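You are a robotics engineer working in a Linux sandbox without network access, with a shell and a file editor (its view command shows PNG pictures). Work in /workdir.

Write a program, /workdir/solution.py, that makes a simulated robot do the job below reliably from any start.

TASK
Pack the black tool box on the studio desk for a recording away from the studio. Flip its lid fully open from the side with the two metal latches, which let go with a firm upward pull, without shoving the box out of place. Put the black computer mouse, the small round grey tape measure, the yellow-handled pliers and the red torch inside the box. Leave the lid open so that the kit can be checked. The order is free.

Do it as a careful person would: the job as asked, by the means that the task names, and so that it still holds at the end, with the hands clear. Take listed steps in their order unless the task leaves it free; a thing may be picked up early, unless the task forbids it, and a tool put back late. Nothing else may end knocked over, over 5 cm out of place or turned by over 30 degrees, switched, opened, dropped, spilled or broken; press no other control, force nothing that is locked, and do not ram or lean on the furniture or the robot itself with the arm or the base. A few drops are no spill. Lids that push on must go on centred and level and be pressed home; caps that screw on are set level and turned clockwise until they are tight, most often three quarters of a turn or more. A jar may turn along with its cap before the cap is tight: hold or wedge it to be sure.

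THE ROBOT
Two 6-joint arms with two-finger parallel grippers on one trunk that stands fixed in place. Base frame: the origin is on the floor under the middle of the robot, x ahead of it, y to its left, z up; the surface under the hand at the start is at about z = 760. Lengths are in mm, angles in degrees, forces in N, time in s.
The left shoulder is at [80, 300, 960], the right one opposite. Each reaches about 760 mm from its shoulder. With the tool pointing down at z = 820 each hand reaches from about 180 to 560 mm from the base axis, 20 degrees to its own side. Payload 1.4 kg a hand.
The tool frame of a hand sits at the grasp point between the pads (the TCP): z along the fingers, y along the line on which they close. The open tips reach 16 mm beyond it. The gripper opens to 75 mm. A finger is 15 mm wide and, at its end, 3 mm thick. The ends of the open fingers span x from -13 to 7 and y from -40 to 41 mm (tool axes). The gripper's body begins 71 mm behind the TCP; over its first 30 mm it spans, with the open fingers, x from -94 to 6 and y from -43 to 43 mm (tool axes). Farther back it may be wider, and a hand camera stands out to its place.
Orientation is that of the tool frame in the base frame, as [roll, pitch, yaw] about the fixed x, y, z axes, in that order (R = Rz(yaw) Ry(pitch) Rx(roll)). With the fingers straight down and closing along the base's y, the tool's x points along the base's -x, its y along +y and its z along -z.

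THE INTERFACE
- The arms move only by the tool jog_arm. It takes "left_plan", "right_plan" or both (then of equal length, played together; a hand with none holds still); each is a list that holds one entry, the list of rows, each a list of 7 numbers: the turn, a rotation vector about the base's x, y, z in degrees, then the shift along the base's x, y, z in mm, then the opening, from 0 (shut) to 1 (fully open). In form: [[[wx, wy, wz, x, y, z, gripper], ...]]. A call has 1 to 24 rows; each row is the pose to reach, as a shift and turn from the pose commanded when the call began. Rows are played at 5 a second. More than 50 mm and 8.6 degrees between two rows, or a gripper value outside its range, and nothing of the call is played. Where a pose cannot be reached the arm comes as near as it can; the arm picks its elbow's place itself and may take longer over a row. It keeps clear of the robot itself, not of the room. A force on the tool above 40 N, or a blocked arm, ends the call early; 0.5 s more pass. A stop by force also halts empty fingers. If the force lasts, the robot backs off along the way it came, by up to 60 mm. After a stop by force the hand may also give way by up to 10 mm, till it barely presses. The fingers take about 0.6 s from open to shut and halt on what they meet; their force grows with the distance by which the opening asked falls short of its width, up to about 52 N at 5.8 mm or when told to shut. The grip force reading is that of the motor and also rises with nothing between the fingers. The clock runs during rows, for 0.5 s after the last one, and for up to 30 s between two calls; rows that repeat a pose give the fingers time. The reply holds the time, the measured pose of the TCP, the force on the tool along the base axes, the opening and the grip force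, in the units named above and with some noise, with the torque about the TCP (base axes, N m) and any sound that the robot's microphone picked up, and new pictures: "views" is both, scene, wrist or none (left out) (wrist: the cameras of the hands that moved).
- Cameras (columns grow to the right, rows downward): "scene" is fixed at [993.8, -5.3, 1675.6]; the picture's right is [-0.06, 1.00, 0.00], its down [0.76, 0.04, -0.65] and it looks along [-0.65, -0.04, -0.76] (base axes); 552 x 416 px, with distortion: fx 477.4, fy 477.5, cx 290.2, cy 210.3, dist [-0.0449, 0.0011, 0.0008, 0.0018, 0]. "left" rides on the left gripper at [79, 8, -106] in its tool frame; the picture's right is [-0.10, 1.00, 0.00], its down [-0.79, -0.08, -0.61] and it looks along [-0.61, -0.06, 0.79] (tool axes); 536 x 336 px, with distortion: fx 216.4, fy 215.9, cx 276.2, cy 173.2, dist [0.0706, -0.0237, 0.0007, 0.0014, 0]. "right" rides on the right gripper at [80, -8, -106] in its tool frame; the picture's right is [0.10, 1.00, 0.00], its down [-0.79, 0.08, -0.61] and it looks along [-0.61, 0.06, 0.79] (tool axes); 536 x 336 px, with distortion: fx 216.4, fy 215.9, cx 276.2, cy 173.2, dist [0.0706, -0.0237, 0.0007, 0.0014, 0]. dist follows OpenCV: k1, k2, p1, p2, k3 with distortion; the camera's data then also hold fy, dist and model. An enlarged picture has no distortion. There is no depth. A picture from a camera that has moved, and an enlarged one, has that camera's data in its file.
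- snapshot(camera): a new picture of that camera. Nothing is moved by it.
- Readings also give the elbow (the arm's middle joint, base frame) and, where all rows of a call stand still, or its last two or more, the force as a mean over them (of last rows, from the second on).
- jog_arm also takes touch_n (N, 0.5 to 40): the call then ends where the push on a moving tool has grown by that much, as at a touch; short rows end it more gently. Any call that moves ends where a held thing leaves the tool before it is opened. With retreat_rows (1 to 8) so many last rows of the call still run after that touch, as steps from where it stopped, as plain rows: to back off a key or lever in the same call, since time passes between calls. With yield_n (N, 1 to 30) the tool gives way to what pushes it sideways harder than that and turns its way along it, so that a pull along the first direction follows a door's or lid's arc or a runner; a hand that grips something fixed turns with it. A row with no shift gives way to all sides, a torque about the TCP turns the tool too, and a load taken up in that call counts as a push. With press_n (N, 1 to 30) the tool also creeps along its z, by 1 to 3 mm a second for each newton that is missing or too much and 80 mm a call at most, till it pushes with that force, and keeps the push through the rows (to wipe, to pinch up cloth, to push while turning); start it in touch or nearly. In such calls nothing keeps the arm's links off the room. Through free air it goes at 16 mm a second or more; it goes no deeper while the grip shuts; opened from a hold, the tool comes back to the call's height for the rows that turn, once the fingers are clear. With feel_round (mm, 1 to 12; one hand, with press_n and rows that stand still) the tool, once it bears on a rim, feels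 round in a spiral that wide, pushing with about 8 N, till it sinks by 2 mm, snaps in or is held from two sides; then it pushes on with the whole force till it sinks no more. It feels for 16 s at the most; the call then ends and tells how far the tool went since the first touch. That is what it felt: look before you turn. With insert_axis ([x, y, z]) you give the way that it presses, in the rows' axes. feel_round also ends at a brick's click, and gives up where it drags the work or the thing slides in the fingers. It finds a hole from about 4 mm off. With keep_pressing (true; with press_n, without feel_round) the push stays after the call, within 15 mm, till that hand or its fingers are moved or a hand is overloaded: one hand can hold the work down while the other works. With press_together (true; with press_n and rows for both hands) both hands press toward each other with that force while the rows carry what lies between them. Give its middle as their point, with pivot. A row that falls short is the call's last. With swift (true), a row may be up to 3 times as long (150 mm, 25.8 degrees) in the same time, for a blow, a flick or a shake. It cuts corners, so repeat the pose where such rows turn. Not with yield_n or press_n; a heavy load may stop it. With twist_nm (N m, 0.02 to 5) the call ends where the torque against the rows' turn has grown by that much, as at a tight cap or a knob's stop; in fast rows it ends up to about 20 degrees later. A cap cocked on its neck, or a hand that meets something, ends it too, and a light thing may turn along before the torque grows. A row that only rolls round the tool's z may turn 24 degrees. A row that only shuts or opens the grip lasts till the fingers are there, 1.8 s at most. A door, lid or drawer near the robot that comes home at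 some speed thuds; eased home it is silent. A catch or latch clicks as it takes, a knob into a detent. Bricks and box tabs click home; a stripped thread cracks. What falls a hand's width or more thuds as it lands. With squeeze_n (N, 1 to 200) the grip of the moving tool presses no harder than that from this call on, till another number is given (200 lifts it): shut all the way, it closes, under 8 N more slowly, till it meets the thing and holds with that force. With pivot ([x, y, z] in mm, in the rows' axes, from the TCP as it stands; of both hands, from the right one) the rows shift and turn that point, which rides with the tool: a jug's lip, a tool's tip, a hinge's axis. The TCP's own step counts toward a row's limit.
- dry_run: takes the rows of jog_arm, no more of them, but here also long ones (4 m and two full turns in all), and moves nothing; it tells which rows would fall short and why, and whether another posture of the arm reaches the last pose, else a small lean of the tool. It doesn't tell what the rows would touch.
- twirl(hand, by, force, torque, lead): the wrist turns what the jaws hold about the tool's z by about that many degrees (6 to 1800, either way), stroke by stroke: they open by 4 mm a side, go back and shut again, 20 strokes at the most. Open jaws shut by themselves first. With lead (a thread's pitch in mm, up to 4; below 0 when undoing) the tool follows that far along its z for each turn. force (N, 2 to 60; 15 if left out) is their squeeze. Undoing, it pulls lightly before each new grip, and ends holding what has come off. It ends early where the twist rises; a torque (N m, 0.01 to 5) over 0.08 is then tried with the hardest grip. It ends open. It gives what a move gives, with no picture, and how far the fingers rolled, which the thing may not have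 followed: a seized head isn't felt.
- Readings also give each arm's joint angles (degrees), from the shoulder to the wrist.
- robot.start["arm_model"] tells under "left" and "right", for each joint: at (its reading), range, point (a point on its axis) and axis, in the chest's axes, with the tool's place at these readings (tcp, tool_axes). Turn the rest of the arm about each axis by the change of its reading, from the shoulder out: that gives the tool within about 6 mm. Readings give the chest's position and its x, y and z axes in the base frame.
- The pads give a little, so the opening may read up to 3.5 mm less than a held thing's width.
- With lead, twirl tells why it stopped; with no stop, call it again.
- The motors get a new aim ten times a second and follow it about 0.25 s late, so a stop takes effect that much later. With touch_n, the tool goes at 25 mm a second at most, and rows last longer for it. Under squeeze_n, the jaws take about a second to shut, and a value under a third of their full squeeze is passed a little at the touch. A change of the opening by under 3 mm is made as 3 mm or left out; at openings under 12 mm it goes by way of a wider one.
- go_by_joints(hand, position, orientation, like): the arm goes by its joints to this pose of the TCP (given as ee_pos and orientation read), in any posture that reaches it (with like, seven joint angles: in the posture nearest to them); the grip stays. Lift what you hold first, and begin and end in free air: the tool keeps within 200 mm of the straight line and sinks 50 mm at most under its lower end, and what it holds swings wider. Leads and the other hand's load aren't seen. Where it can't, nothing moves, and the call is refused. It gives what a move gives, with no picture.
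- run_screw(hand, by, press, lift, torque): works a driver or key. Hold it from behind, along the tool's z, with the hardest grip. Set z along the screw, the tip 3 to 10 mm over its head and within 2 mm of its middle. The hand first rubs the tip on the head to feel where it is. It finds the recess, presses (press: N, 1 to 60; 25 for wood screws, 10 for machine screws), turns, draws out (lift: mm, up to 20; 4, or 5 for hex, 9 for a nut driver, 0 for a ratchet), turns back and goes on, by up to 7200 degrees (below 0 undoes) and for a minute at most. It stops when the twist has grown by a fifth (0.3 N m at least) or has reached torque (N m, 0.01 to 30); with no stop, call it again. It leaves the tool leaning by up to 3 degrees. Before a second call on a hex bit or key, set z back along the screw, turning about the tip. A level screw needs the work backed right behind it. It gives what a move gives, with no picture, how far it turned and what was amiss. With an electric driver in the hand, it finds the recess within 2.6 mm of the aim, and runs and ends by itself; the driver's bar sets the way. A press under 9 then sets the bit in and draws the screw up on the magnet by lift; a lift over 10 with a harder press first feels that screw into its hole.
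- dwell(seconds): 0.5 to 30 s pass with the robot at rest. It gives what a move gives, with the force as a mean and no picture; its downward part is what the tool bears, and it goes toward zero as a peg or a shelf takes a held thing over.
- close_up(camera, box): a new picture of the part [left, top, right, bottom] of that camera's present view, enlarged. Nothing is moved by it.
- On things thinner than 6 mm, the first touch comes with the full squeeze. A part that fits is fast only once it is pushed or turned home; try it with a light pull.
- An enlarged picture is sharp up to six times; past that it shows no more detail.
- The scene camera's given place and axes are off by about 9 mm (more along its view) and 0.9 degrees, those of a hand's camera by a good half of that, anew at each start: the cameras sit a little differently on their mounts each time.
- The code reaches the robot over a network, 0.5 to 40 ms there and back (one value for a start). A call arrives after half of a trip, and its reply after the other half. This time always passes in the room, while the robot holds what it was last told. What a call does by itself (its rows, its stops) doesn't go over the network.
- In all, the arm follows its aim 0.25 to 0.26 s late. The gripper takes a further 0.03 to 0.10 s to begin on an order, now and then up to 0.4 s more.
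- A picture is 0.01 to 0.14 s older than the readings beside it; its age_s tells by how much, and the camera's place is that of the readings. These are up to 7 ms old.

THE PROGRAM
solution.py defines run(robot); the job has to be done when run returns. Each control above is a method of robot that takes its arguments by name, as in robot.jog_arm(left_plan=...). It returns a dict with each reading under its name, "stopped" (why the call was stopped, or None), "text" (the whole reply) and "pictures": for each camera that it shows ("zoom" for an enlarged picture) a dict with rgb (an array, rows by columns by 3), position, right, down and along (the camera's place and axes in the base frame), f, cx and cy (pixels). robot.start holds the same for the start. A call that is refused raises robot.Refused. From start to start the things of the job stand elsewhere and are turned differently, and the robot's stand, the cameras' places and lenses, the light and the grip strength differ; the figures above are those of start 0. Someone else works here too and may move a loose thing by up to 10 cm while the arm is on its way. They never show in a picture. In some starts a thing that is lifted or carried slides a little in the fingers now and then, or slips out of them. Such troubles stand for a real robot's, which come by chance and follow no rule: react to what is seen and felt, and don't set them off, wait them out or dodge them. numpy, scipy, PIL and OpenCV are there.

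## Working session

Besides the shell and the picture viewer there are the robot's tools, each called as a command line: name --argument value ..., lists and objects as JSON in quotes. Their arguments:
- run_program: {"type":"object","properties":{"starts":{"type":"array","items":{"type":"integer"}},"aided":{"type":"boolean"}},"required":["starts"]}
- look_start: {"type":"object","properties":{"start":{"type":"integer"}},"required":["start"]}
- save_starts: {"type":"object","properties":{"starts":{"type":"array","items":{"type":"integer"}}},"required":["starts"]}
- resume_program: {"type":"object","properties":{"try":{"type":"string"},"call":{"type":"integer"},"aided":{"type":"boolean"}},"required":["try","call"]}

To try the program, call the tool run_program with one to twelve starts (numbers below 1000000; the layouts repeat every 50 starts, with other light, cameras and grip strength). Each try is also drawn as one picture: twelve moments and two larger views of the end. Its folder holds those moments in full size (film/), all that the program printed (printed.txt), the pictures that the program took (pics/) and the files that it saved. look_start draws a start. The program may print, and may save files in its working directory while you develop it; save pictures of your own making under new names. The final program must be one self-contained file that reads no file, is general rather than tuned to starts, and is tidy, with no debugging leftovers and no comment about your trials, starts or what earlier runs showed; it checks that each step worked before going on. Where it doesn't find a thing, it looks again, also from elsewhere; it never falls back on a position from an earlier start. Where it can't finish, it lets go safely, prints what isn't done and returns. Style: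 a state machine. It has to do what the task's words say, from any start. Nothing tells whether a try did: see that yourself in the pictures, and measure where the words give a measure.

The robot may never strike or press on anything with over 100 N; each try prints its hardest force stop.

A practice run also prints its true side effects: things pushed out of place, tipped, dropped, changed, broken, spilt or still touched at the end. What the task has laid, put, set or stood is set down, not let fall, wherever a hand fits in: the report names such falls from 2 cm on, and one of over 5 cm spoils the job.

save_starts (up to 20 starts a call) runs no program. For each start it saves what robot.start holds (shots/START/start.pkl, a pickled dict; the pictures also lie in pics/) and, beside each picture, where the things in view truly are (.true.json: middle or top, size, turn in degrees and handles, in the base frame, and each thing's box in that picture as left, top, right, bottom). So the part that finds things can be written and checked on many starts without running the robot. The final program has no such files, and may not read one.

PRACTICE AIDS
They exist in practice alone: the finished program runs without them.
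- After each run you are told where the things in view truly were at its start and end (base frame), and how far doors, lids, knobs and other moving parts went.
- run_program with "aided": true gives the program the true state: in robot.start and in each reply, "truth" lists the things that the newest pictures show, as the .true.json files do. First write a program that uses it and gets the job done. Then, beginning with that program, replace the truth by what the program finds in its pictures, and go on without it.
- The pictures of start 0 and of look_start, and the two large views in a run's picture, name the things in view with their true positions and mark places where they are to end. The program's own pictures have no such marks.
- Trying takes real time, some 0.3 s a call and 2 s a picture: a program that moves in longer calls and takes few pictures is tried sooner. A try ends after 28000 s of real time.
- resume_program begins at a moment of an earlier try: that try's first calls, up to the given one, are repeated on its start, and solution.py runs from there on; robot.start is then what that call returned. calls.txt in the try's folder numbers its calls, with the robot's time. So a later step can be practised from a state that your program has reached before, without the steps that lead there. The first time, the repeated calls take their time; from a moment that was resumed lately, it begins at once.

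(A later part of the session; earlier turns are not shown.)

```bash
cd /workdir/dev; cat ../runs/074_start55/printed.txt | cut -c1-150 | grep -v "^  down\|^  over\|^  grip" | head -100; cat ../runs/074_start96/printed.txt | cut -c1-150 | grep -v "^  down\|^  over\|^  grip\|^  hover" | head -100
```

```text
== 0 survey t 0
matches 1237 box [483.9 213.2  87.6] 0.66
brink 217.22 -4.0 chest 157.01 -0.8
pliers [ 277.8 -252.1  295.5] 0.81 [ 4.2 -2.9  0.5]
torch [267.6 -16.3 114.6] 0.78 [6.4 2.3 0.4]
mouse [ 570.4 -251.9  314.7] 0.6 [8.6 3.9 7.3]
tape measure [279.7 127.8 120.1] 0.61 [  6.3   2.2 178.9]
== 46 find_latches t 83
fittings [483.9 213.2  87.6] 0.32 -0.08 0.29 0.01
tape measure Staging left [   0.5   16.8    2.3   -0.2   89.6  326.5 -123.1   19.8] 10.98 loss 11.0 fall 0.0
  hover [ 0.4 -2.3  1.5] 0.39 rival [  0.   -0.1 180. ] 0.39 true z [ 0. 67.] tilt 1 [  5.9   4.5 177.4]
  hover [-0.  -1.1 -3.9] 0.42 rival [  0.1   0.  180.3] 0.42 true z [ 0. 67.] tilt 1 [   6.3    4.5 -178.2]
  set 32.1 [ 1.6 -1.6  6.5] true z [ 2. 71.] tilt 1 
  left true z [ 0. 67.] tilt 1 [   9.8    5.2 -178.7]
  spot 2 False tape measure [ 6.1 -1.4  2.4] 0.43 true z [ 0. 67.] tilt 1 [  3.7   6.6 178.8]
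== 93 unlatch t 219
lift left 18 [-0.3 -0.1 -7.9 -7.8  0. ] 18 Knock [ -4.6  26.8  13.7 -42.7] 5
125 set back [ 0.2 -0.5  0.5] latched False | lid 2.2 z 1 9 box [-1. -0.] 1.0
box fit [ 2.1 -1.4 -0.2] 2.63 0.4 0.16
== 132 open_lid t 302
lift left 103 [ 0.5 -1.8 -5.1 28.5 -3.2] 15 None
145 lifted 21.6 [-0.7  0.8 -1.4] | lid 103.3 z 1 200 box [-1. -0.] 1.0
150 left | lid 105.0 z 1 199 box [-1. -0.] 1.0
box fit [-24.3   2.5  -2.9] 2.38 0.22 0.22
box fit [-3.1  4.1  1.5] 104.34 0.36 0.18
161 end | lid 105.0 z 1 199 box [-1. -0.] 1.0
pliers Packing right [ -0.5 -18.3   0.5   3.   88.5 -32.   14.2  30.5 -71.7 -24.1  18.4] 20.91 loss 0.0 fall 9.04
  hover [-4.5  1.1 -0.2] 0.58 rival [ 0.  -0.   0.1] 0.58 true z [-2. 17.] tilt 1 [ 8.7 -4.   0.7]
  hover [-0.8  1.1  0.3] 0.57 rival [ 0.1 -0.1 -0.1] 0.57 true z [-2. 17.] tilt 1 [ 9.  -5.   0.5]
  call 177 STOP row 9 (right hand): the held thing left the tool
pick: the pliers has slipped
== 177 recover t 424
  slipped at [ 278.3 -269.3  827.4] 0.0 true z [-2. 17.] tilt 1 [  8.6 -17.4  -4.4]
  adrift left [ 0.4  1.2 -0.4]
  adrift right [-0.8 -1.9 -1.4]
box fit [-8.1  7.5  0.6] 102.42 0.29 0.16
box fit [-4.3 -0.8 -0.1] 103.8 0.32 0.19
torch Packing right [  0.5 -12.4  14.    9.4  80.9 -37.4  -7.6  27.5 -69.8 -15.   25. ] 21.9 loss 0.0 fall 2.67
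  hover [-1.2  4.8 -0.8] 0.6 rival [ 0.1 -0.1 -0. ] 0.6 true z [ 0. 44.] tilt 0 [ 7.6 -2.6  1.1]
  hover [-0.8  0.6  0.1] 0.6 rival [-0.1 -0.   0. ] 0.6 true z [ 0. 44.] tilt 0 [ 8.1 -3.1  1. ]
  call 209 STOP row 11 (right hand): the held thing left the tool
pick: the torch has slipped
== 209 recover t 494
  slipped at [258.1 -15.  852. ] 0.0 true z [ 0. 44.] tilt 0 [  2.7 -20.8   2.1]
  adrift left [ 0.2  0.5 -1. ]
  adrift right [ 0.6 -0.2 -2.6]
box fit [-9.1 -1.5 -0.4] 101.84 0.25 0.19
box fit [ 4.4 -1.9 -0.3] 105.5 0.32 0.19
mouse Packing right [-0.5 33.4  1.2 -1.7 89.9 -9.2 -8.6 22.6 66.  53.3 11.9] 14.32 loss 0.0 fall 14.56
  hover [-11.4   1.7   3.3] 0.35 rival [  88.8  -65.4 -257.4] 0.43 true z [ 0. 38.] tilt 0 [20.   2.2  4. ]
  hover [-4.8 -1.4 -1.8] 0.23 rival [  98.1   86.1 -210.5] 0.4 true z [ 0. 38.] tilt 0 [14.7  5.9  8.4]
== 237 find t 545
  spot 2 False mouse [ 0.5 -2.7 -0.7] 0.54 true z [ 0. 38.] tilt 0 [9.5 7.2 7.3]
tape measure Packing right [  -0.5   23.5   -1.1   -0.4   90.  -128.9   10.7   52.4   83.8   25.5  -10.3] 22.75 loss 0.0 fall 2.63
  hover [-4.6 10.4  4. ] 0.29 rival [-18.4  -8.2 172.9] 0.31 true z [ 0. 67.] tilt 1 [  8.2  -3.8 174.8]
  hover [-2.4  5.9 -2.9] 0.3 rival [ -2.1   2.8 175.7] 0.32 true z [ 0. 67.] tilt 1 [   6.4   -0.  -178.6]
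  set 31.8 [ 1.4 -0.3  8.1] true z [ 3. 80.] tilt 12 
  left true z [ 4. 71.] tilt 1 [  2.5  -3.4 179.6]
  spot 2 True tape measure [  3.9   9.9 184.8] 0.29 true z [ 4. 71.] tilt 1 [ -1.4 -13.3  -5.2]
  spot 3 True tape measure [ -2.9 -13.8 171.9] 0.31 true z [ 4. 71.] tilt 1 [ 5.3 10.4  7.8]
  spot 4 True tape measure [ -4.1  -4.9 181.7] 0.38 true z [ 4. 71.] tilt 1 [ 6.6  1.5 -2.1]
mouse Packing right [-0.5 26.8 -1.5  1.5 82.6 -6.2 -0.4 41.7 64.3 52.3 16.8] 12.56 loss 0.0 fall 19.1
  hover [ 2.  -1.5  0.6] 0.42 rival [-0.   0.1  0.2] 0.42 true z [ 0. 38.] tilt 0 [7.5 8.7 6.7]
  hover [  2.7 -10.    2.8] 0.26 rival [  75.6   96.2 -263.7] 0.46 true z [ 0. 38.] tilt 0 [ 6.2 17.5  4.2]
  set 58.0 [3.2 1.5 5.2] true z [-11.  90.] tilt 33 
  left true z [ 4. 42.] tilt 0 [ 3.7 -5.1  5.7]
  spot 2 True mouse [  1.8  -5.6 190. ] 0.48 true z [ 4. 42.] tilt 0 [  1.9   0.5 175.6]
== 328 find t 688
  spot 2 False pliers [  0.8  -2.3 356.6] 0.66 true z [-2. 17.] tilt 1 [ 6.1 -2.4 -1.1]
pliers Packing left [ -0.5  25.7  -2.5 -11.1  86.   81.1  32.3  11.1  72.   19.9   8.3] 11.71 loss 0.0 fall 8.31
  hover [ 5.8 -4.7 -1.2] 0.56 rival [0. 0. 0.] 0.56 true z [-2. 17.] tilt 1 [0.3 2.3 0.1]
  hover [ 1.3 -3.7 -0.4] 0.52 rival [ 0.2 -0.1  0.2] 0.52 true z [-2. 17.] tilt 1 [1.1 2.1 0.2]
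  set 51.6 [ 1.1 -1.  -0.6] true z [-1. 35.] tilt 10 
  left true z [ 2. 21.] tilt 1 [14.   3.5 -0.6]
  spot 2 True pliers [  2.4  -0.3 358.7] 0.72 true z [ 2. 21.] tilt 1 [11.7  3.8  0.6]
== 373 find t 772
  spot 2 False torch [-2.2 -7.2  1.3] 0.67 true z [ 0. 44.] tilt 0 [ 8.  -3.8  0.8]
torch Packing left [  0.5   2.7   9.  -19.6  90.   81.3  19.6  42.5  65.3   9.9   2.7] 10.67 loss 0.0 fall 17.74
  hover [ 1.5 -7.2  0.5] 0.57 rival [ 0.1 -0.1  0.1] 0.57 true z [ 0. 44.] tilt 0 [6.5 3.5 0.3]
  hover [ 2.  -0.3  0.5] 0.54 rival [-0.1  0.  -0.1] 0.54 true z [ 0. 44.] tilt 0 [ 5.   3.1 -0.2]
  set 28.7 [ 0.  -0.3  1.5] true z [ 8. 83.] tilt 13 
  left true z [ 2. 70.] tilt 11 [-0.6  4.3 -1.9]
  spot 2 True torch [ -1.3  -1.8 355.8] 0.52 true z [ 2. 70.] tilt 11 [0.7 6.1 2.3]
== 418 finish t 855
box fit [-5.8  8.9  0.1] 102.93 0.3 0.16
box fit [-4.2  4.7 -0.4] 103.49 0.31 0.19
== 429 done t 893
The kit is in the box and the lid is open.
== 0 survey t 0
matches 1060 box [521.7 207.7 283.5] 0.64
brink 212.44 -2.4 chest 157.0 0.4
pliers [ 288.5 -137.6  353.8] 0.81 [ 8.5 -4.4 -0.8]
torch [348.  -56.   -0.3] 0.77 [ 9.   4.  -0.7]
mouse [ 466.  -209.1  213.8] 0.58 [ 8.   2.1 -5.8]
tape measure [325.1 230.1  45.5] 0.56 [ 6.9  0.9 -0.5]
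== 46 find_latches t 83
fittings [521.7 207.7 283.5] 0.14 0.41 -0.07 0.24
tape measure Staging left [  0.5 -15.5   0.9  -0.1  90.  275.7  52.   86.6] 10.76 loss 11.0 fall 0.0
  set 31.7 [ 0.8 -2.4 12.5] true z [ 0. 69.] tilt 2 
  left true z [ 0. 67.] tilt 1 [11.2 -3.9 -0.4]
  spot 2 False tape measure [  2.2  -6.4 180.2] 0.44 true z [ 0. 67.] tilt 1 [  9.    2.5 179.4]
== 89 unlatch t 229
lift left 18 [-0.3 -1.  -8.1 -7.9 -0.1] 18 Knock [  1.2   8.2   6.2 -66.8] 8
  call 125 STOP row 4 (right hand): the force on the tool passed its limit at 40 N
127 blow 0 width 22.3 | lid 10.7 z 1 40 box [8.4 5.2] 0.0
unlatch: the hands were stopped short
== 131 recover t 306
  anchor left [-12.   -2.5 -11.3] [-0.6  4.  -0.5]
  adrift left [ 1.2 -4.1  5.3]
  adrift right [-2.9  3.   1.9]
box fit [3.6 4.6 0. ] 3.98 0.38 0
== 146 unlatch t 337
lift left 18 [-0.3  0.8 -8.  -7.5 -0.3] 18 Knock [  0.3   8.9   7.1 -70.7] 8
166 set back [-7.   8.5  0.1] latched False | lid 2.4 z 1 9 box [8.4 5.2] 0.0
box fit [ 3.   0.2 -0.3] 2.98 0.44 0.15
== 173 open_lid t 399
lift left 103 [ 0.8  8.1 -6.1 14.8  0.5] 17 None
188 lifted 22.3 [ 5.6 -1.2 -0.8] | lid 100.9 z 1 203 box [8.2 4.2] 0.0
193 left | lid 105.0 z 1 199 box [8.2 4.2] 0.0
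box fit [-5.1  0.5  0.4] 104.01 0.32 0.16
200 end | lid 105.0 z 1 199 box [8.2 4.2] 0.0
pliers Packing left [ -0.5  -3.8  -6.4  -4.3  89.2 -19.3   1.3  25.2 106.   -3.8  -5.9] 18.42 loss 0.0 fall 0.19
  set 48.6 [-1.3 -0.8  1.1] true z [10. 28.] tilt 2 
  left true z [ 2. 21.] tilt 1 [19.7  4.1 -0.1]
  spot 2 True pliers [ 2.5 -1.5 -0.2] 0.71 true z [ 2. 21.] tilt 1 [17.2  5.5  0.1]
torch Packing left [-0.5 17.8 16.1  6.9 85.1 89.6 26.5  1.2 96.2 17.7  1.1] 17.03 loss 0.0 fall 0.17
  set 28.1 [ 0.7 -0.7  2.9] true z [-3. 61.] tilt 18 
  left true z [-1. 55.] tilt 16 [ 6.1 -1.  -1. ]
  spot 2 True torch [-1.8 -2.5 -0.3] 0.56 true z [-1. 55.] tilt 16 [ 7.9  1.4 -0.7]
mouse Staging right [   0.5    5.7   -0.6   -0.3   90.   325.4 -169.7 -137.8] 6.57 loss 8.0 fall 0.0
  set 61.6 [-1.  -0.6  0.9] true z [-2. 42.] tilt 6 
  left true z [ 0. 38.] tilt 0 [12.6  1.3 -2.1]
  spot 2 False mouse [  1.9   0.1 361.4] 0.53 true z [ 0. 38.] tilt 0 [10.7  1.2 -3.5]
mouse Packing left [  0.5  -0.8  -5.4  -1.3  87.5 -44.8   6.3  26.8  85.7  -0.1  -9. ] 14.17 loss 0.0 fall 15.37
  set 62.3 [ 0.5 -0.4 -0.9] true z [21. 64.] tilt 4 
  left true z [14. 59.] tilt 6 [ 7.3  1.6 -0.6]
  spot 2 True mouse [  8.6  -4.  185.2] 0.43 true z [14. 59.] tilt 6 [ -1.3   5.6 174.2]
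  spot 3 True mouse [  0.6  -2.3 360.4] 0.44 true z [14. 59.] tilt 6 [ 6.7  3.9 -1. ]
tape measure Packing left [ -0.5  -1.1   0.1   0.1  90.   40.4 -33.   38.6 111.7  -1.2  -4.2] 20.07 loss 0.0 fall 0.68
  set 31.7 [1.2 0.2 2.9] true z [ 3. 78.] tilt 6 
  left true z [ 4. 71.] tilt 1 [  10.6   -1.2 -179.8]
  spot 2 True tape measure [  0.8  -1.2 180.4] 0.44 true z [ 4. 71.] tilt 1 [ 9.8  0.  -0.2]
== 404 finish t 800
box fit [ 2.3 -1.5  0.5] 105.2 0.28 0.2
box fit [-11.8  -0.3   0.1] 101.52 0.4 0.18
== 420 done t 858
The kit is in the box and the lid is open.
```

```bash
cd /workdir/dev; cat p5_things.py; cat audit_a.txt audit_b.txt
```

```text
# -------------------------------------------------------------- the things

class Kind:
    """A kind of thing: its look, the score that shows it is there, its bulk and how it is gripped.

    The grip is `width` wide, at `height`, within `along` of the middle; it may lean sideways by `lean` and be askew by `skew`.
    The fingers shut with `squeeze` newtons while their tips bear on the desk with `press`.
    Where that grip has no room, `spare` may give the same thing with another grip, and that one's frame.
    """

    def __init__(self, name, look, sure, balls, width, height, along, lean, skew, weight, squeeze, press):
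        self.name, self.look, self.sure, self.balls = name, look, sure, np.array(balls, float)
        self.width, self.height, self.along, self.lean, self.skew = width, height, along, lean, skew
        self.weight, self.squeeze, self.press, self.opening = weight, squeeze, press, min(width + 20 + 0.5 * skew, OPEN)
        self.spare = None

    def fits(self, width):
        return abs(width - self.width) < min(12, self.width / 2)


def pliers(spread):
    """Pliers with the handles `spread` degrees apart: nearly shut they are taken by both handles, else by either one."""
    joint, turned, spare = np.array([44.0, 0, 0]), about(2, spread), None
    halves = {1: (np.zeros(3), np.eye(3)), -1: (joint - turned @ joint, turned)}
    grips = [(pose_of(halves[side], (-10, 17.9 * side, 0), about(2, -6.4 * side)), 14, 6 + spread / 2) for side in (-1, 1)]
    for frame, width, skew in grips + [((np.zeros(3), about(2, spread / 2)), 50, 22)] * int(spread < 6):
        shape, balls = [], []
        for side, half in halves.items():
            half = pose_of(relative(frame), *half)
            shape.append(placed(handle_shape(side), *half))
            balls.append(pose_of(half, [(x, 20 * side, 8) for x in (-78, -50, -22, 6)] + [(46 + 11 * side, 0, 8), (80, 0, 8)])[0])
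        kind = Kind("pliers", Look(np.vstack(shape), "yellow", period=360), 0.5, np.c_[np.vstack(balls), np.full(12, 8)],
                    width, 8, (-62, 8), 10, skew, 2.0, 45, 3.0)
        kind.spare, spare = spare and (spare[0], pose_of(relative(frame), *spare[1])), (kind, frame)
    return kind


TORCH = Kind("torch", Look(torch_shape(), "red"), 0.42,
             [(x, 0, 15 + (x + 70) / 30, 15) for x in (-68, -45, -22, 0, 22)] + [(45, 0, 22, 22), (64, 0, 22, 22)],
             31, 17, (-52, 14), 30, 18, 1.7, 45, 1.0)
MOUSE = Kind("mouse", Look(mouse_shape(), clear=(78, 54)), 0.38,
             [(x, y, 19, 19) for x in (-37, -12, 12, 37) for y in (-12, 12)], 63, 17, (-20, 16), 14, 8, 1.0, 28, 1.5)
TAPE = Kind("tape measure", Look(tape_shape(), clear=(58, 40)), 0.34,
            [(x, y, z, 6) for x in (-29, 29) for y in (-10, 10) for z in (6, 61)] + [(x, 0, z, 16) for x in (-17, 17) for z in (17, 50)],
            32, 46, (-4, 4), 12, 35, 1.5, 40, 0.0)
FLAT_TAPE = Kind("tape measure", Look(round_shape([(29, 33.5), (33, 28)], [(3, 29, 33.5)]), clear=(56, 56), step=(7, 7, 180)), 0.44,
                 [(x, y, 17, 17) for x in (-12, 12) for y in (-12, 12)], 66, 16, (-1, 1), 5, 90, 1.5, 40, 1.5)
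FORMS = [[pliers(spread) for spread in np.linspace(0, 26, 7)], [TORCH], [MOUSE], [TAPE, FLAT_TAPE]]
KINDS = [forms[0] for forms in FORMS]; PLIERS = KINDS[0]  #D
REGION = (170, -560), (720, 440)


class Thing:
    """A thing of the kit, in which of its forms it lies, and where it is thought to be."""

    def __init__(self, forms):
        self.kind, self.forms, self.place, self.tries, self.missed = forms[0], forms, None, 0, []
        self.seen = self.waits = self.held = self.lifted = self.packed = False

    @property
    def frame(self):
        return np.append(self.place[:2], DESK + self.packed * Box.FLOOR), about(2, self.place[2])

    def lay(self, origin, axes):
        self.place = np.append(origin[:2], np.degrees(np.arctan2(axes[1, 0], axes[0, 0])))

    def doubt(self, place):
        """What a place loses in score for each time that the thing was sought there in vain."""
        return 0.05 * sum(np.linalg.norm(place[:2] - missed[:2]) < 15 for missed in self.missed)

    def solids(self):
        return [Balls(pose_of(self.frame, self.kind.balls[:, :3])[0], self.kind.balls[:, 3] + 1)]


def backed(tcp, axes, back, up=0.0):
    """A pose drawn back along the fingers and raised."""
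    return tcp - axes[..., 2] * np.asarray(back)[..., None] + up * UP, axes


def comfort(count, checks):
    """A score for the least of several margins; a check is made only on rows that the earlier ones left some hope."""
    margin = np.full(count, 18.0)
    for check in checks:
        rows = np.flatnonzero(margin > -15)
        if len(rows):
            margin[rows] = np.minimum(margin[rows], check(rows))
        margin[margin <= -15] -= 5
    return np.interp(margin, (-400, -12, 0, 2, 5, 12, 18), (-500, -110, -45, -15, 3, 16, 20))


def hand_margin(side, tcp, axes, opening, solids):
    """The arm's room in mm at poses; the fingertips may come closer to things than the rest, and touch the desk."""
    hand = hand_balls(opening)
    tips = tcp[:, None] + hand[:12, :3] @ np.swapaxes(axes, 1, 2)
    free = gap(tips, hand[:12, 3], [solid for solid in solids if solid is not DESK_TOP])
    return np.minimum(room_and_gap(side, inverse(side, tcp, axes), hand[12:], solids), np.minimum(free + 5, 3 * free))


class Reach:
    """Poses (x, y, z in the box; yaw, tilt, lean) in which a hand gets deep into the open box."""

    LOW, HIGH = (-170, -75, 0, -190, -45, -50), (170, 75, 125, 190, 72, 50)

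    def __init__(self, box, side, solids):
        def score(x):
            tcp, axes = self.pose(box, x)
            margin = hand_margin(side, tcp, axes, 55, solids + box.solids())
            return 2 * np.minimum(margin, 12) - 0.6 * np.maximum(x[:, 2], 20) - 0.1 * abs(x[:, 5])

        points = RANDOM.uniform(self.LOW, self.HIGH, (120000, 6))
        points = points[joint_room(side, inverse(side, *self.pose(box, points))) > -1][:6000]
        points = np.vstack([points, self.LOW])
        points = points[peaks(points, score(points), 35, 120)]
        points, values = polish(score, points, (20, 12, 14, 10, 9, 9), 8, 24, self.LOW, self.HIGH)
        self.points = points[values > values.max() - 22]

    @staticmethod
    def pose(box, x):
        return pose_of(box.frame, x[..., :3])[0], tool_axes(*x[..., 3:].T)


class Move:
    """A way for one hand to take a thing and to set it down elsewhere.

    Its first choices are the grip: which way round and how far askew, tilt, lean, place along the thing, and the height to look from.
    """

    CLOSE, WAY_OUT = 30.0, ((0, 0), (22, 0), (22, 45))

    def __init__(self, thing, side, solids):
        self.thing, self.kind, self.side, self.solids = thing, thing.kind, side, solids
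        self.low = (-1, -50, -self.kind.lean, self.kind.along[0], 35)
        self.high = (1, 62, self.kind.lean, self.kind.along[1], 90)
        self.choice, self.value, self.anywhere, self.early = None, -np.inf, False, False

    def grip(self, choices):
        """TCP and tool axes in the thing's frame."""
        flip, tilt, lean, along = choices.T[:4]
        axes = tool_axes(180 * (flip > 0), tilt, lean)
        point = np.multiply.outer(along, (1, 0, 0)) + self.kind.height * UP
        return backed(point, axes, straddle(point, axes, self.kind.width + 8, 1.5))

    def grasp(self, frame, choices):
        """Where the fingers shut on the thing in a frame; if they are askew, that turns it into line."""
        (tcp, axes), point = self.grip(choices), np.multiply.outer(choices[..., 3], (1, 0, 0))
        askew = about(2, self.kind.skew * (2 * abs(choices[..., 0]) - 1))
        return pose_of(frame, point + apply(askew, tcp - point), askew @ axes)

    def hold(self):
        return self.grasp(self.thing.frame, self.choice)

    def load(self, choices):
        """Centres of the held thing's balls in the tool frame."""
        tcp, axes = self.grip(choices)
        return (self.kind.balls[:, :3] - tcp[..., None, :]) @ axes

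    def strain(self, choices):
        flip, tilt, lean, along, hover = choices.T[:5]
        awkward = abs(2 * abs(flip) - 1) + (lean / self.kind.lean) ** 2 + (along / self.kind.along[0]) ** 2
        return 6 * awkward + ((tilt - 5) / 22) ** 2 + (90 - hover) / 20

    def pick_checks(self, frame, choices, solids):
        def check(rows, limit):
            back = np.minimum(choices[rows, 4], limit)
            return hand_margin(self.side, *backed(tcp[rows], axes[rows], back), OPEN if limit else self.kind.opening, solids)

        def in_sight(rows):
            eye = pose_of(backed(tcp[rows], axes[rows], choices[rows, 4]), CAMERA)[0]
            return 18 - 9 * np.any([solid.hides(eye, tcp[rows]) for solid in solids if isinstance(solid, Solid)], 0)

        tcp, axes = self.grasp(frame, choices)
        return [functools.partial(check, limit=limit) for limit in (0, np.inf, self.CLOSE)] + [in_sight]

    def place_checks(self, tcp, axes, load):
        def check(rows, back, up):
            at, turned = backed(tcp[rows], axes[rows], back, up)
            centres = at[:, None] + load[rows] @ np.swapaxes(turned, 1, 2)
            return np.minimum(hand_margin(self.side, at, turned, self.kind.width + 12, self.solids),
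                              gap(centres, self.kind.balls[:, 3], hard) + 3)

        hard = [solid for solid in self.solids if isinstance(solid, Solid) and solid is not DESK_TOP]
        return [functools.partial(check, back=back, up=up) for back, up in self.WAY_OUT]

    def picks(self, choices):
        return [] if self.anywhere else self.pick_checks(self.thing.frame, choices, self.solids)

    def seek(self, targets, low, high, spread):
        """Search all choices, starting from the given targets and from the grips that are within reach."""
        low, high = np.array(self.low + low, float), np.array(self.high + high, float)
        grips = RANDOM.uniform(self.low, self.high, (1500, 5))
        values = comfort(len(grips), self.picks(grips)) - self.strain(grips) / 2
        if values.max() > -90:
            grips = grips[values > values.max() - 16 + min(values.max(), 0) / 2]
            points = np.clip(np.c_[grips[RANDOM.choice(len(grips), len(targets))], targets], low, high)
            spread = np.r_[0.2, 10, 0.3 * self.kind.lean, 6, 12, spread]
            points = points[peaks(points / spread, self.score(points), 3, 16)]
            points = polish(self.score, points, spread, 7, 36, low, high)[0]
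            self.choice, self.value = climb(self.score, points, 0.5 * spread, 8, 4, 200, low, high)


class Packing(Move):
    """Into the open box; its further choices are the hand's pose there."""

    WAY_OUT = ((0, 0), (22, 0), (22, 50), (22, 110))

    def __init__(self, thing, side, solids, box, reach, packed, anywhere=False):
        super().__init__(thing, side, solids + box.solids())
        self.box, self.packed, self.anywhere = box, packed, anywhere
        spread = np.array([14, 10, 8, 7, 7, 6])
        targets = reach.points[RANDOM.choice(len(reach.points), 4000)]
        targets = targets + RANDOM.normal(size=targets.shape) * spread * RANDOM.uniform(0, 1.5, (len(targets), 1))
        self.seek(targets, Reach.LOW, Reach.HIGH, spread)

    def target(self, choices):
        """The hand's pose, raised till the thing clears the box's floor and what lies there, and the thing's fall."""
        (tcp, axes), radii = Reach.pose(self.box, choices[..., 5:]), self.kind.balls[:, 3]
        centres = tcp[..., None, :] + self.load(choices) @ np.swapaxes(axes, -1, -2)
        floor = DESK + self.box.FLOOR
        rise = np.maximum((floor + radii - centres[..., 2]).max(-1), straddle(tcp, axes, self.kind.width + 8, floor) * -axes[..., 2, 2])
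        for other in self.packed:
            offsets = other.centres - centres[..., None, :]
            overlap = (radii[:, None] + other.radii) ** 2 - (offsets[..., :2] ** 2).sum(-1)
            rise = np.maximum(rise, np.where(overlap > 0, offsets[..., 2] + np.sqrt(abs(overlap)), 0).max((-1, -2)))
        return tcp + rise[..., None] * UP, axes, centres[..., 2].mean(-1) + rise - floor - self.kind.balls[:, 2].mean()

    def score(self, choices):
        tcp, axes, fall = self.target(choices)
        load, (origin, turned) = self.load(choices), self.box.frame
        inside = abs((tcp[:, None] + load @ np.swapaxes(axes, 1, 2) - origin) @ turned)[..., :2]
        checks = [lambda rows: (self.box.INSIDE - inside - self.kind.balls[:, 3:]).min((1, 2)) + 9]
        checks += self.place_checks(tcp, axes, load) + self.picks(choices)
        if self.kind is TAPE:
            fall = fall + np.interp(abs(choices[:, 10] - choices[:, 2]), (10, 25), (0, 17))
        cost = np.interp(fall, (0, 15, 34, 44, 200), (0, 6, 17, 32, 400))
        depth = 0.012 * abs(tcp[:, 1] - arm_base(self.side)[1])
        return comfort(len(choices), checks) - self.strain(choices) - cost + depth


class Staging(Move):
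    """To a spot on the desk from which a packing move can take it; its further choices are that place."""

    def __init__(self, thing, side, solids, brink, packing, early=False):
        super().__init__(thing, side, solids)
        self.brink, self.packing, self.early = brink, packing, early
        low, high = (200, -420, -190), (600, 300, 190)
        self.seek(RANDOM.uniform(low, high, (9000, 3)), low, high, (20, 20, 12))

    def spot(self, choices):
        return np.concatenate([choices[..., 5:7], DESK + 0 * choices[..., 7:]], -1), about(2, choices[..., 7])

    def target(self, choices):
        return (*pose_of(self.spot(choices), *self.grip(choices)), 0.0)

    def score(self, choices):
        (origin, turned), packing = self.spot(choices), self.packing
        centres = origin[:, None] + self.kind.balls[:, :3] @ np.swapaxes(turned, 1, 2)
        others = [solid for solid in packing.solids + self.solids if solid is not DESK_TOP]
        checks = [lambda rows: gap(centres, self.kind.balls[:, 3], others) - 8,
                  lambda rows: np.minimum(gap(centres[rows], -20, [self.brink]), self.brink.distance(origin[rows]) - 28)]
        checks += packing.pick_checks((origin, turned), np.tile(packing.choice, (len(choices), 1)), packing.solids)
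        checks += self.place_checks(*self.target(choices)[:2], self.load(choices))
        checks += self.picks(choices)
        return comfort(len(choices), checks) - self.strain(choices) - 0.008 * np.linalg.norm(choices[:, 5:7] - self.thing.place[:2], axis=1)
```

```bash
cd /workdir; cat dev/audit_a.txt dev/audit_b.txt
```

```text
0 A 77s  open_lid r box str[-54 -54 -53] | park/open_lid r box [3 3 158]
1 A 75s  open_lid r box str[-56 -56 -51] | park/open_lid r box [3 3 158]
```

```bash
cd /workdir/dev; cat p3_arm.py; cat tail_log.py
```

```text
# -------------------------------------------------------------------- arms

class Failed(Exception):
    """A step did not work; the state machine decides what follows."""


def jog(orders, **options):
    """Play equally long lists of poses on one or both arms; False after a stop or a row that fell short."""
    arms = list(orders)
    rows, last = [], [arm.aim for arm in arms]
    for poses in zip(*orders.values()):
        steps = [(new[0] - old[0], rotvec(new[1] @ old[1].T)) for new, old in zip(poses, last)]
        size = max(max(np.linalg.norm(shift) / 49, np.linalg.norm(swing) / 8.45) for shift, swing in steps)
        shares = [3 / max(size, 3)] if options.get("swift") else np.linspace(0, 1, int(size) + 2)[1:]
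        rows += [[(old[0] + shift * t, rotmat(swing * t) @ old[1]) for old, (shift, swing) in zip(last, steps)] for t in shares]
        last = rows[-1]
    if len(arms) == 1 and arms[0].squeeze:
        options["squeeze_n"] = arms[0].squeeze
    for i in range(0, len(rows), 24):
        parts = dict(zip(arms, zip(*rows[i:i + 24])))
        plans = {arm.side + "_plan": [np.round([[*rotvec(axes @ arm.aim[1].T), *(tcp - arm.aim[0]), arm.opening / OPEN]
                                                for tcp, axes in part], 4).tolist()] for arm, part in parts.items()}
        reply = arms[0].robot.jog_arm(**plans, **options)
        short = re.findall(r"(\w+) hand out of reach.*?row (\d+).*?short by ([\d.]+)", reply["text"])
        gaps, last_row = {side: float(mm) for side, _, mm in short}, min((int(row) for _, row, _ in short), default=0)
        for arm in (arms[0], arms[0].other):
            arm.reply, arm.clicks = reply, arm.clicks + ("click" in reply.get("heard", ""))
            if reply["stopped"] or gaps.get(arm.side):
                arm.anchor()
                arm.adrift = True
            elif arm in parts:
                tcp, axes = parts[arm][last_row - 1]
                arm.aim = tcp, reading_pose(reply, arm.side)[1] if arm.side in gaps else axes
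                arm.goal = arm.q if short else arm.goal
        if reply["stopped"] or short:
            return False
    return True


class Arm:
    """One arm, moved in true joint angles: the readings plus the calibration."""

    FRICTION = np.array([0.17, 0.1, 0.3, 0.25, 0.32, 0.3])
    STIFFNESS = np.array([90.0, 90.0, 90.0, 12.0, 12.0, 12.0])
    WRIST_LEAD = 7.5

    def __init__(self, robot, side):
        self.robot, self.side, self.other = robot, side, None
        self.reply, self.clicks = robot.start, 0
        self.calibration = Calibration()
        self.aim = reading_pose(self.reply, side)
        self.goal = self.q
        self.heading, self.trim, self.adrift = np.zeros(6), np.zeros(6), False
        self.opening, self.squeeze = OPEN, None
        self.load, self.weight = np.zeros((0, 4)), 0.0

    @property
    def q(self):
        return inverse(self.side, *reading_pose(self.reply, self.side), nearest=True) + ZEROS[self.side]

    @property
    def pose(self):
        return forward(self.side, self.q)[:2]

    @property
    def miss(self):
        return self.pose[0] - forward(self.side, self.goal)[0]

    @property
    def width(self):
        return self.reply[self.side + "_gripper_width"]

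    @property
    def balls(self):
        return np.vstack([hand_balls(max(self.opening, self.width)), self.load])

    def anchor(self):
        """Take the readings for the commanded pose."""
        self.aim, self.goal, self.trim = reading_pose(self.reply, self.side), self.q, np.zeros(6)

    def lag(self, q):
        """Degrees by which friction holds each joint back; the shoulder's grows with the arm's reach."""
        reach = np.linalg.norm((forward(self.side, q)[2][4] - arm_base(self.side))[:2])
        return (self.FRICTION + np.eye(6)[1] * reach / 900) * self.heading

    def give(self, q, force, torque=(0, 0, 0)):
        """Degrees by which the order must lead each joint for the TCP to exert a force and a torque."""
        tcp, axes, _ = forward(self.side, q + np.vstack([np.zeros(6), np.degrees(0.001) * np.eye(6)]))
        effort = (tcp[1:] - tcp[0]) @ force + 1000 * np.radians(rotvec(axes[1:] @ axes[0].T)) @ torque
        lead = np.degrees(effort / self.STIFFNESS)
        return lead * self.WRIST_LEAD / max(*abs(lead[3:]), self.WRIST_LEAD)

    def order(self, q, *effort):
        """The pose to ask for to get to a posture, ahead of friction and load."""
        self.heading = np.clip(self.heading + (q - self.goal) / 0.15, -1, 1)
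        self.goal = q
        lead = self.trim + self.lag(q) + self.give(q, *(effort or [self.weight * UP]))
        return forward(self.side, np.clip(q + lead - ZEROS[self.side], Q_LOW, Q_HIGH))[:2]

    def play(self, postures, **options):
        return jog({self: [self.order(q) for q in postures]}, **options)

    def follow(self, line, step, **options):
        """Move along a dense line of postures, by about `step` mm a row."""
        tcp = forward(self.side, line)[0]
        length = np.maximum(np.linalg.norm(np.diff(tcp, axis=0), axis=1), 5.2 * np.linalg.norm(np.diff(line, axis=0), axis=1))
        run = np.r_[0, np.cumsum(length / np.broadcast_to(step, len(line))[1:] + 1e-9)]
        stops = np.linspace(0, run[-1], int(run[-1]) + 2)[1:]
        return self.play(np.stack([np.interp(stops, run, column) for column in line.T], 1), **options)

    def straight(self, tcp, axes=None, step=10.0, **options):
        start, start_axes, _ = forward(self.side, self.goal)
        t = np.linspace(0, 1, 25)[:, None]
        swing = np.zeros(3) if axes is None else rotvec(axes @ start_axes.T)
        line = inverse(self.side, start + (tcp - start) * t, rotmat(swing * t) @ start_axes, nearest=True)
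        return self.follow(np.clip(line, Q_LOW + ZEROS[self.side] - 1, Q_HIGH + ZEROS[self.side] + 1), step, **options)

    def settle(self, tolerance=1.5):
        """In free air, work off what sag and friction leave between the goal and the readings."""
        for _ in range(4):
            if np.linalg.norm(self.miss) < tolerance:
                break
            error = self.goal - self.q
            heading = np.where(abs(error) > 0.12, np.sign(error), self.heading)
            self.trim = np.clip(self.trim + np.where(heading * self.heading > 0, 0.8, 0.4) * error, -5, 5)
            self.heading = heading
            self.play([self.goal])

    def grip(self, opening, squeeze=None):
        self.opening, self.squeeze = float(np.clip(opening, 0, OPEN)), squeeze or self.squeeze
        jog({self: [self.aim] * 3})

    def look(self):
        view = View(self.side, {**self.reply, "pictures": self.robot.snapshot(camera=self.side)["pictures"]})
        view.position, view.axes = self.calibration.camera(view, self.calibration.values)
        return view

    def solids(self, q=None, margin=0.0):
        """The arm as an obstacle to the other one."""
        hand = np.vstack([[(-5, 0, -5, 34), (-25, 0, -40, 52), (-44, 0, -95, 62), (65, 0, -113, 42)], self.load])
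        centres, radii = arm_balls(self.side, self.q if q is None else q, hand)
        return [Balls(centres, radii + margin)]

    def route(self, goal, solids, margin=35.0):
        """A line of postures round the solids, closer to them only near a tight start or goal."""
        start, balls = self.goal, self.balls
        ends = np.array([start, goal])
        tight, least = clearance(self.side, ends, balls, solids) - 2, min(0, joint_room(self.side, ends).min() - 1)

        def is_free(q):
            away = np.linalg.norm((q[:, None] - ends) * Q_WEIGHT, axis=-1)
            needed = np.minimum(wanted, (tight + 0.03 * wanted * np.maximum(away - 2, 0)).min(1))
            return (clearance(self.side, q, balls, solids) > needed) & (joint_room(self.side, q) > least)

        for wanted in (margin, margin / 2, margin / 5):
            path = find_path(start, goal, is_free)
            if path:
                return np.vstack([joint_line(a, b, 0.5) for a, b in zip(path, path[1:])])
        raise Failed("no free path for the %s arm" % self.side)

    def travel(self, goal, solids, margin=35.0):
        """Go round the solids to a posture. After a stop the commanded pose is known only roughly, till the arm hangs free again."""
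        tcp, axes = reading_pose(self.reply, self.side)
        if self.adrift and max(np.linalg.norm(tcp - self.aim[0]), 4 * np.linalg.norm(rotvec(axes @ self.aim[1].T))) > 15 + 8 * self.weight:
            note("  anchor", self.side, tcp - self.aim[0], rotvec(axes @ self.aim[1].T))  #D
            self.anchor()
        line = self.route(goal, solids, margin)
        self.trim = np.zeros(6)
        done = self.follow(line, np.clip(clearance(self.side, line, self.balls, solids) * 0.8, 8, 40))
        if done and self.adrift and not self.weight:
            note("  adrift", self.side, self.miss)  #D
            self.aim, self.adrift = forward(self.side, self.q + self.lag(goal) - ZEROS[self.side])[:2], False
            return self.play([goal])
        return done


# ---- dev only
import pickle, time, traceback, io, base64, zlib
np.set_printoptions(precision=1, suppress=True, linewidth=220)
VERBOSE = globals().get('VERBOSE', 1); DEV_PATIENCE = globals().get("DEV_PATIENCE", 4)
class Logged:
    def __init__(s, r): s.r = r; s.start = r.start; s.Refused = r.Refused; s.log = []; s.T = {t['name']: t for t in r.start.get('truth', [])}; s.n = 0; s.watch = False; s.marks = []; s.ck = []; s.aided = 'truth' in r.start; s.T0 = dict(s.T)
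    def __getattr__(s, name):
        def f(**kw):
            if s.watch and name == 'jog_arm': kw = dict(kw, views='scene')
            r = getattr(s.r, name)(**kw); s.n += 1
            s.log.append((name, kw, {k: ({c: p for c, p in v.items() if c != 'scene'} if k == 'pictures' else v) for k, v in dict(r).items()}))
            s.T.update({t['name']: t for t in r.get('truth', [])})
            if r.get('stopped'): print('  call', s.n, 'STOP', r['stopped'].split(' (the readings')[0].split('; the comm')[0][11:])
            for l in r.get('text', '').split('\n'):
                if 'sound' in l or 'hear' in l or 'leant' in l: print('  call', s.n, l)
                if 'out of reach' in l: print('  call', s.n, l[:5], 'SHORT', l[l.index('(row'):][:90])
            return r
        return f
    def save(s): pickle.dump((dict(s.start), s.log), open('log.pkl', 'wb')); pickle.dump(s.ck, open('ckpt.pkl', 'wb'))
def note(*a, level=1):
    if level <= VERBOSE: print(*[round(float(x), 2) if isinstance(x, (float, np.floating)) or isinstance(x, np.ndarray) and x.ndim == 0 else x for x in a])
def watch(job, *a, level=1):
    R = job.robot
    if level > VERBOSE: return
    if not R.aided: return note(R.n, *a)
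    R.snapshot(camera='scene'); L, T, T0 = R.T['tool box lid'], R.T['tool box'], R.T0['tool box']
    note(R.n, *a, '| lid', L['now'], 'z', int(L['pivot'][2]) - 884, int(L['handles'][0][2]) - 890, 'box', ((np.array(T['centre']) - T0['centre']) @ job.box.frame[1])[:2], T['yaw'] - T0['yaw'])
TRUE = {'mouse': ('computer mouse', 90), 'tape measure': ('tape measure', 0), 'torch': ('torch', 0), 'pliers': ('pliers', 0)}
def truth(job, thing, place=None):
    R = job.robot
    if not R.aided: return ''
    name, turn = TRUE[thing.kind.name]; R.T.pop(name, None)
    for cam in ('scene', job.move.side if job.move else 'right'):
        if name not in R.T: R.snapshot(camera=cam)
    if name not in R.T: return 'unseen'
    T = R.T[name]; p = np.array([*T['centre'][:2], T['yaw'] + turn])
    return 'true z %s tilt %s %s' % (np.array(T['foot_top_z']) - 760, T['tilt'], '' if place is None else wrap(p - place))
def offset(job, thing):
    name, turn = TRUE[thing.kind.name]; T = job.robot.T.get(name)
    return wrap(np.array([*T['centre'][:2], T['yaw'] + turn]) - thing.place) if T else ''
def _named(name): return globals()[name]
class _P(pickle.Pickler):
    def persistent_id(s, o):
        if isinstance(o, Logged): return 'robot'
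        if isinstance(o, Kind): return 'kind:' + o.name + '#%d' % [family(f).index(o) for f in FORMS if o in family(f)][0]
        if isinstance(o, View): return 'view'
        if o is DESK_TOP: return 'class:DESK_TOP'
        if isinstance(o, dict) and 'left_ee_pos' in o: return 'reply'
        if isinstance(o, type) and globals().get(o.__name__) is o and o.__module__ == Job.__module__: return 'class:' + o.__name__
def checkpoint(job, state):
    if job.robot.log and job.robot.log[-1][0] != 'jog_arm': job.robot.dwell(seconds=0.5)
    f = io.BytesIO(); _P(f, 2).dump((job, state, job.robot.T0)); job.robot.ck.append((job.robot.n, state, f.getvalue(), (job.robot.log[-1][2] if job.robot.log else job.robot.start)['t'])); job.robot.save()
    if state == globals().get('END'): raise SystemExit
    note('==', job.robot.n, state, 't', round(job.arms['left'].reply.get('t', 0)), level=2 if state in ('choose', 'put', 'check', 'pick') else 1)
def resumed(job, state):
    R = job.robot
    if 'STATES' not in globals() or R.start['t'] == 0: return job, state
    _, STATE, CALL = min(STATES, key=lambda s: abs(np.array(s[0]) - [R.start['t'], *R.start['left_ee_pos'], *R.start['right_ee_pos']]).sum())
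    R.base = CALL
    class U(pickle.Unpickler):
        def persistent_load(s, p): return R if p == 'robot' else R.start if p == 'reply' else None if p == 'view' else globals()[p[6:]] if p.startswith('class:') else kind_of(p)
    old, state, R.T0 = U(io.BytesIO(zlib.decompress(base64.b85decode(STATE)))).load(); R.n = CALL; R.T = {**R.T0, **R.T}
    for side, arm in old.arms.items(): arm.__dict__ = {**job.arms[side].__dict__, **arm.__dict__}; ZEROS[side] = arm.calibration.values[:6]
    for a in old.things: a.__dict__ = {**job.things[0].__dict__, 'seen': True, **a.__dict__, 'forms': [t for t in job.things if t.kind.name == a.kind.name][0].forms}
    old.things.sort(key=lambda t: [k.name for k in KINDS].index(t.kind.name))
    for k, v in globals().get('FIX', {}).get(CALL, {}).items(): [t for t in old.things if t.kind.name == k][0].place = np.array(v, float)
    old.__dict__ = {**job.__dict__, **old.__dict__}; old.views = []
    old.__dict__.update(globals().get('SET', {}))
    if old.brink is None: old.brink = Solid((globals().get('BRINK', 225) - 500, 0, DESK), (500, 2000, 500))
    if old.home is None: old.home = old.box.place.copy()
    return old, globals().get('BEGIN', 'choose' if state == 'done' else state)
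def family(f):
    f = list(f)
    for k in f: f += [k.spare[0]] if k.spare else []
    return f
def kind_of(p): return [family(f) for f in FORMS if f[0].name == p[5:].split('#')[0]][0][int((p + '#0').split('#')[1])]
_run = run
def run(robot):
    robot = Logged(robot)
    try: _run(robot)
    except SystemExit: pass
    except Exception: traceback.print_exc()
    finally: robot.save()
```

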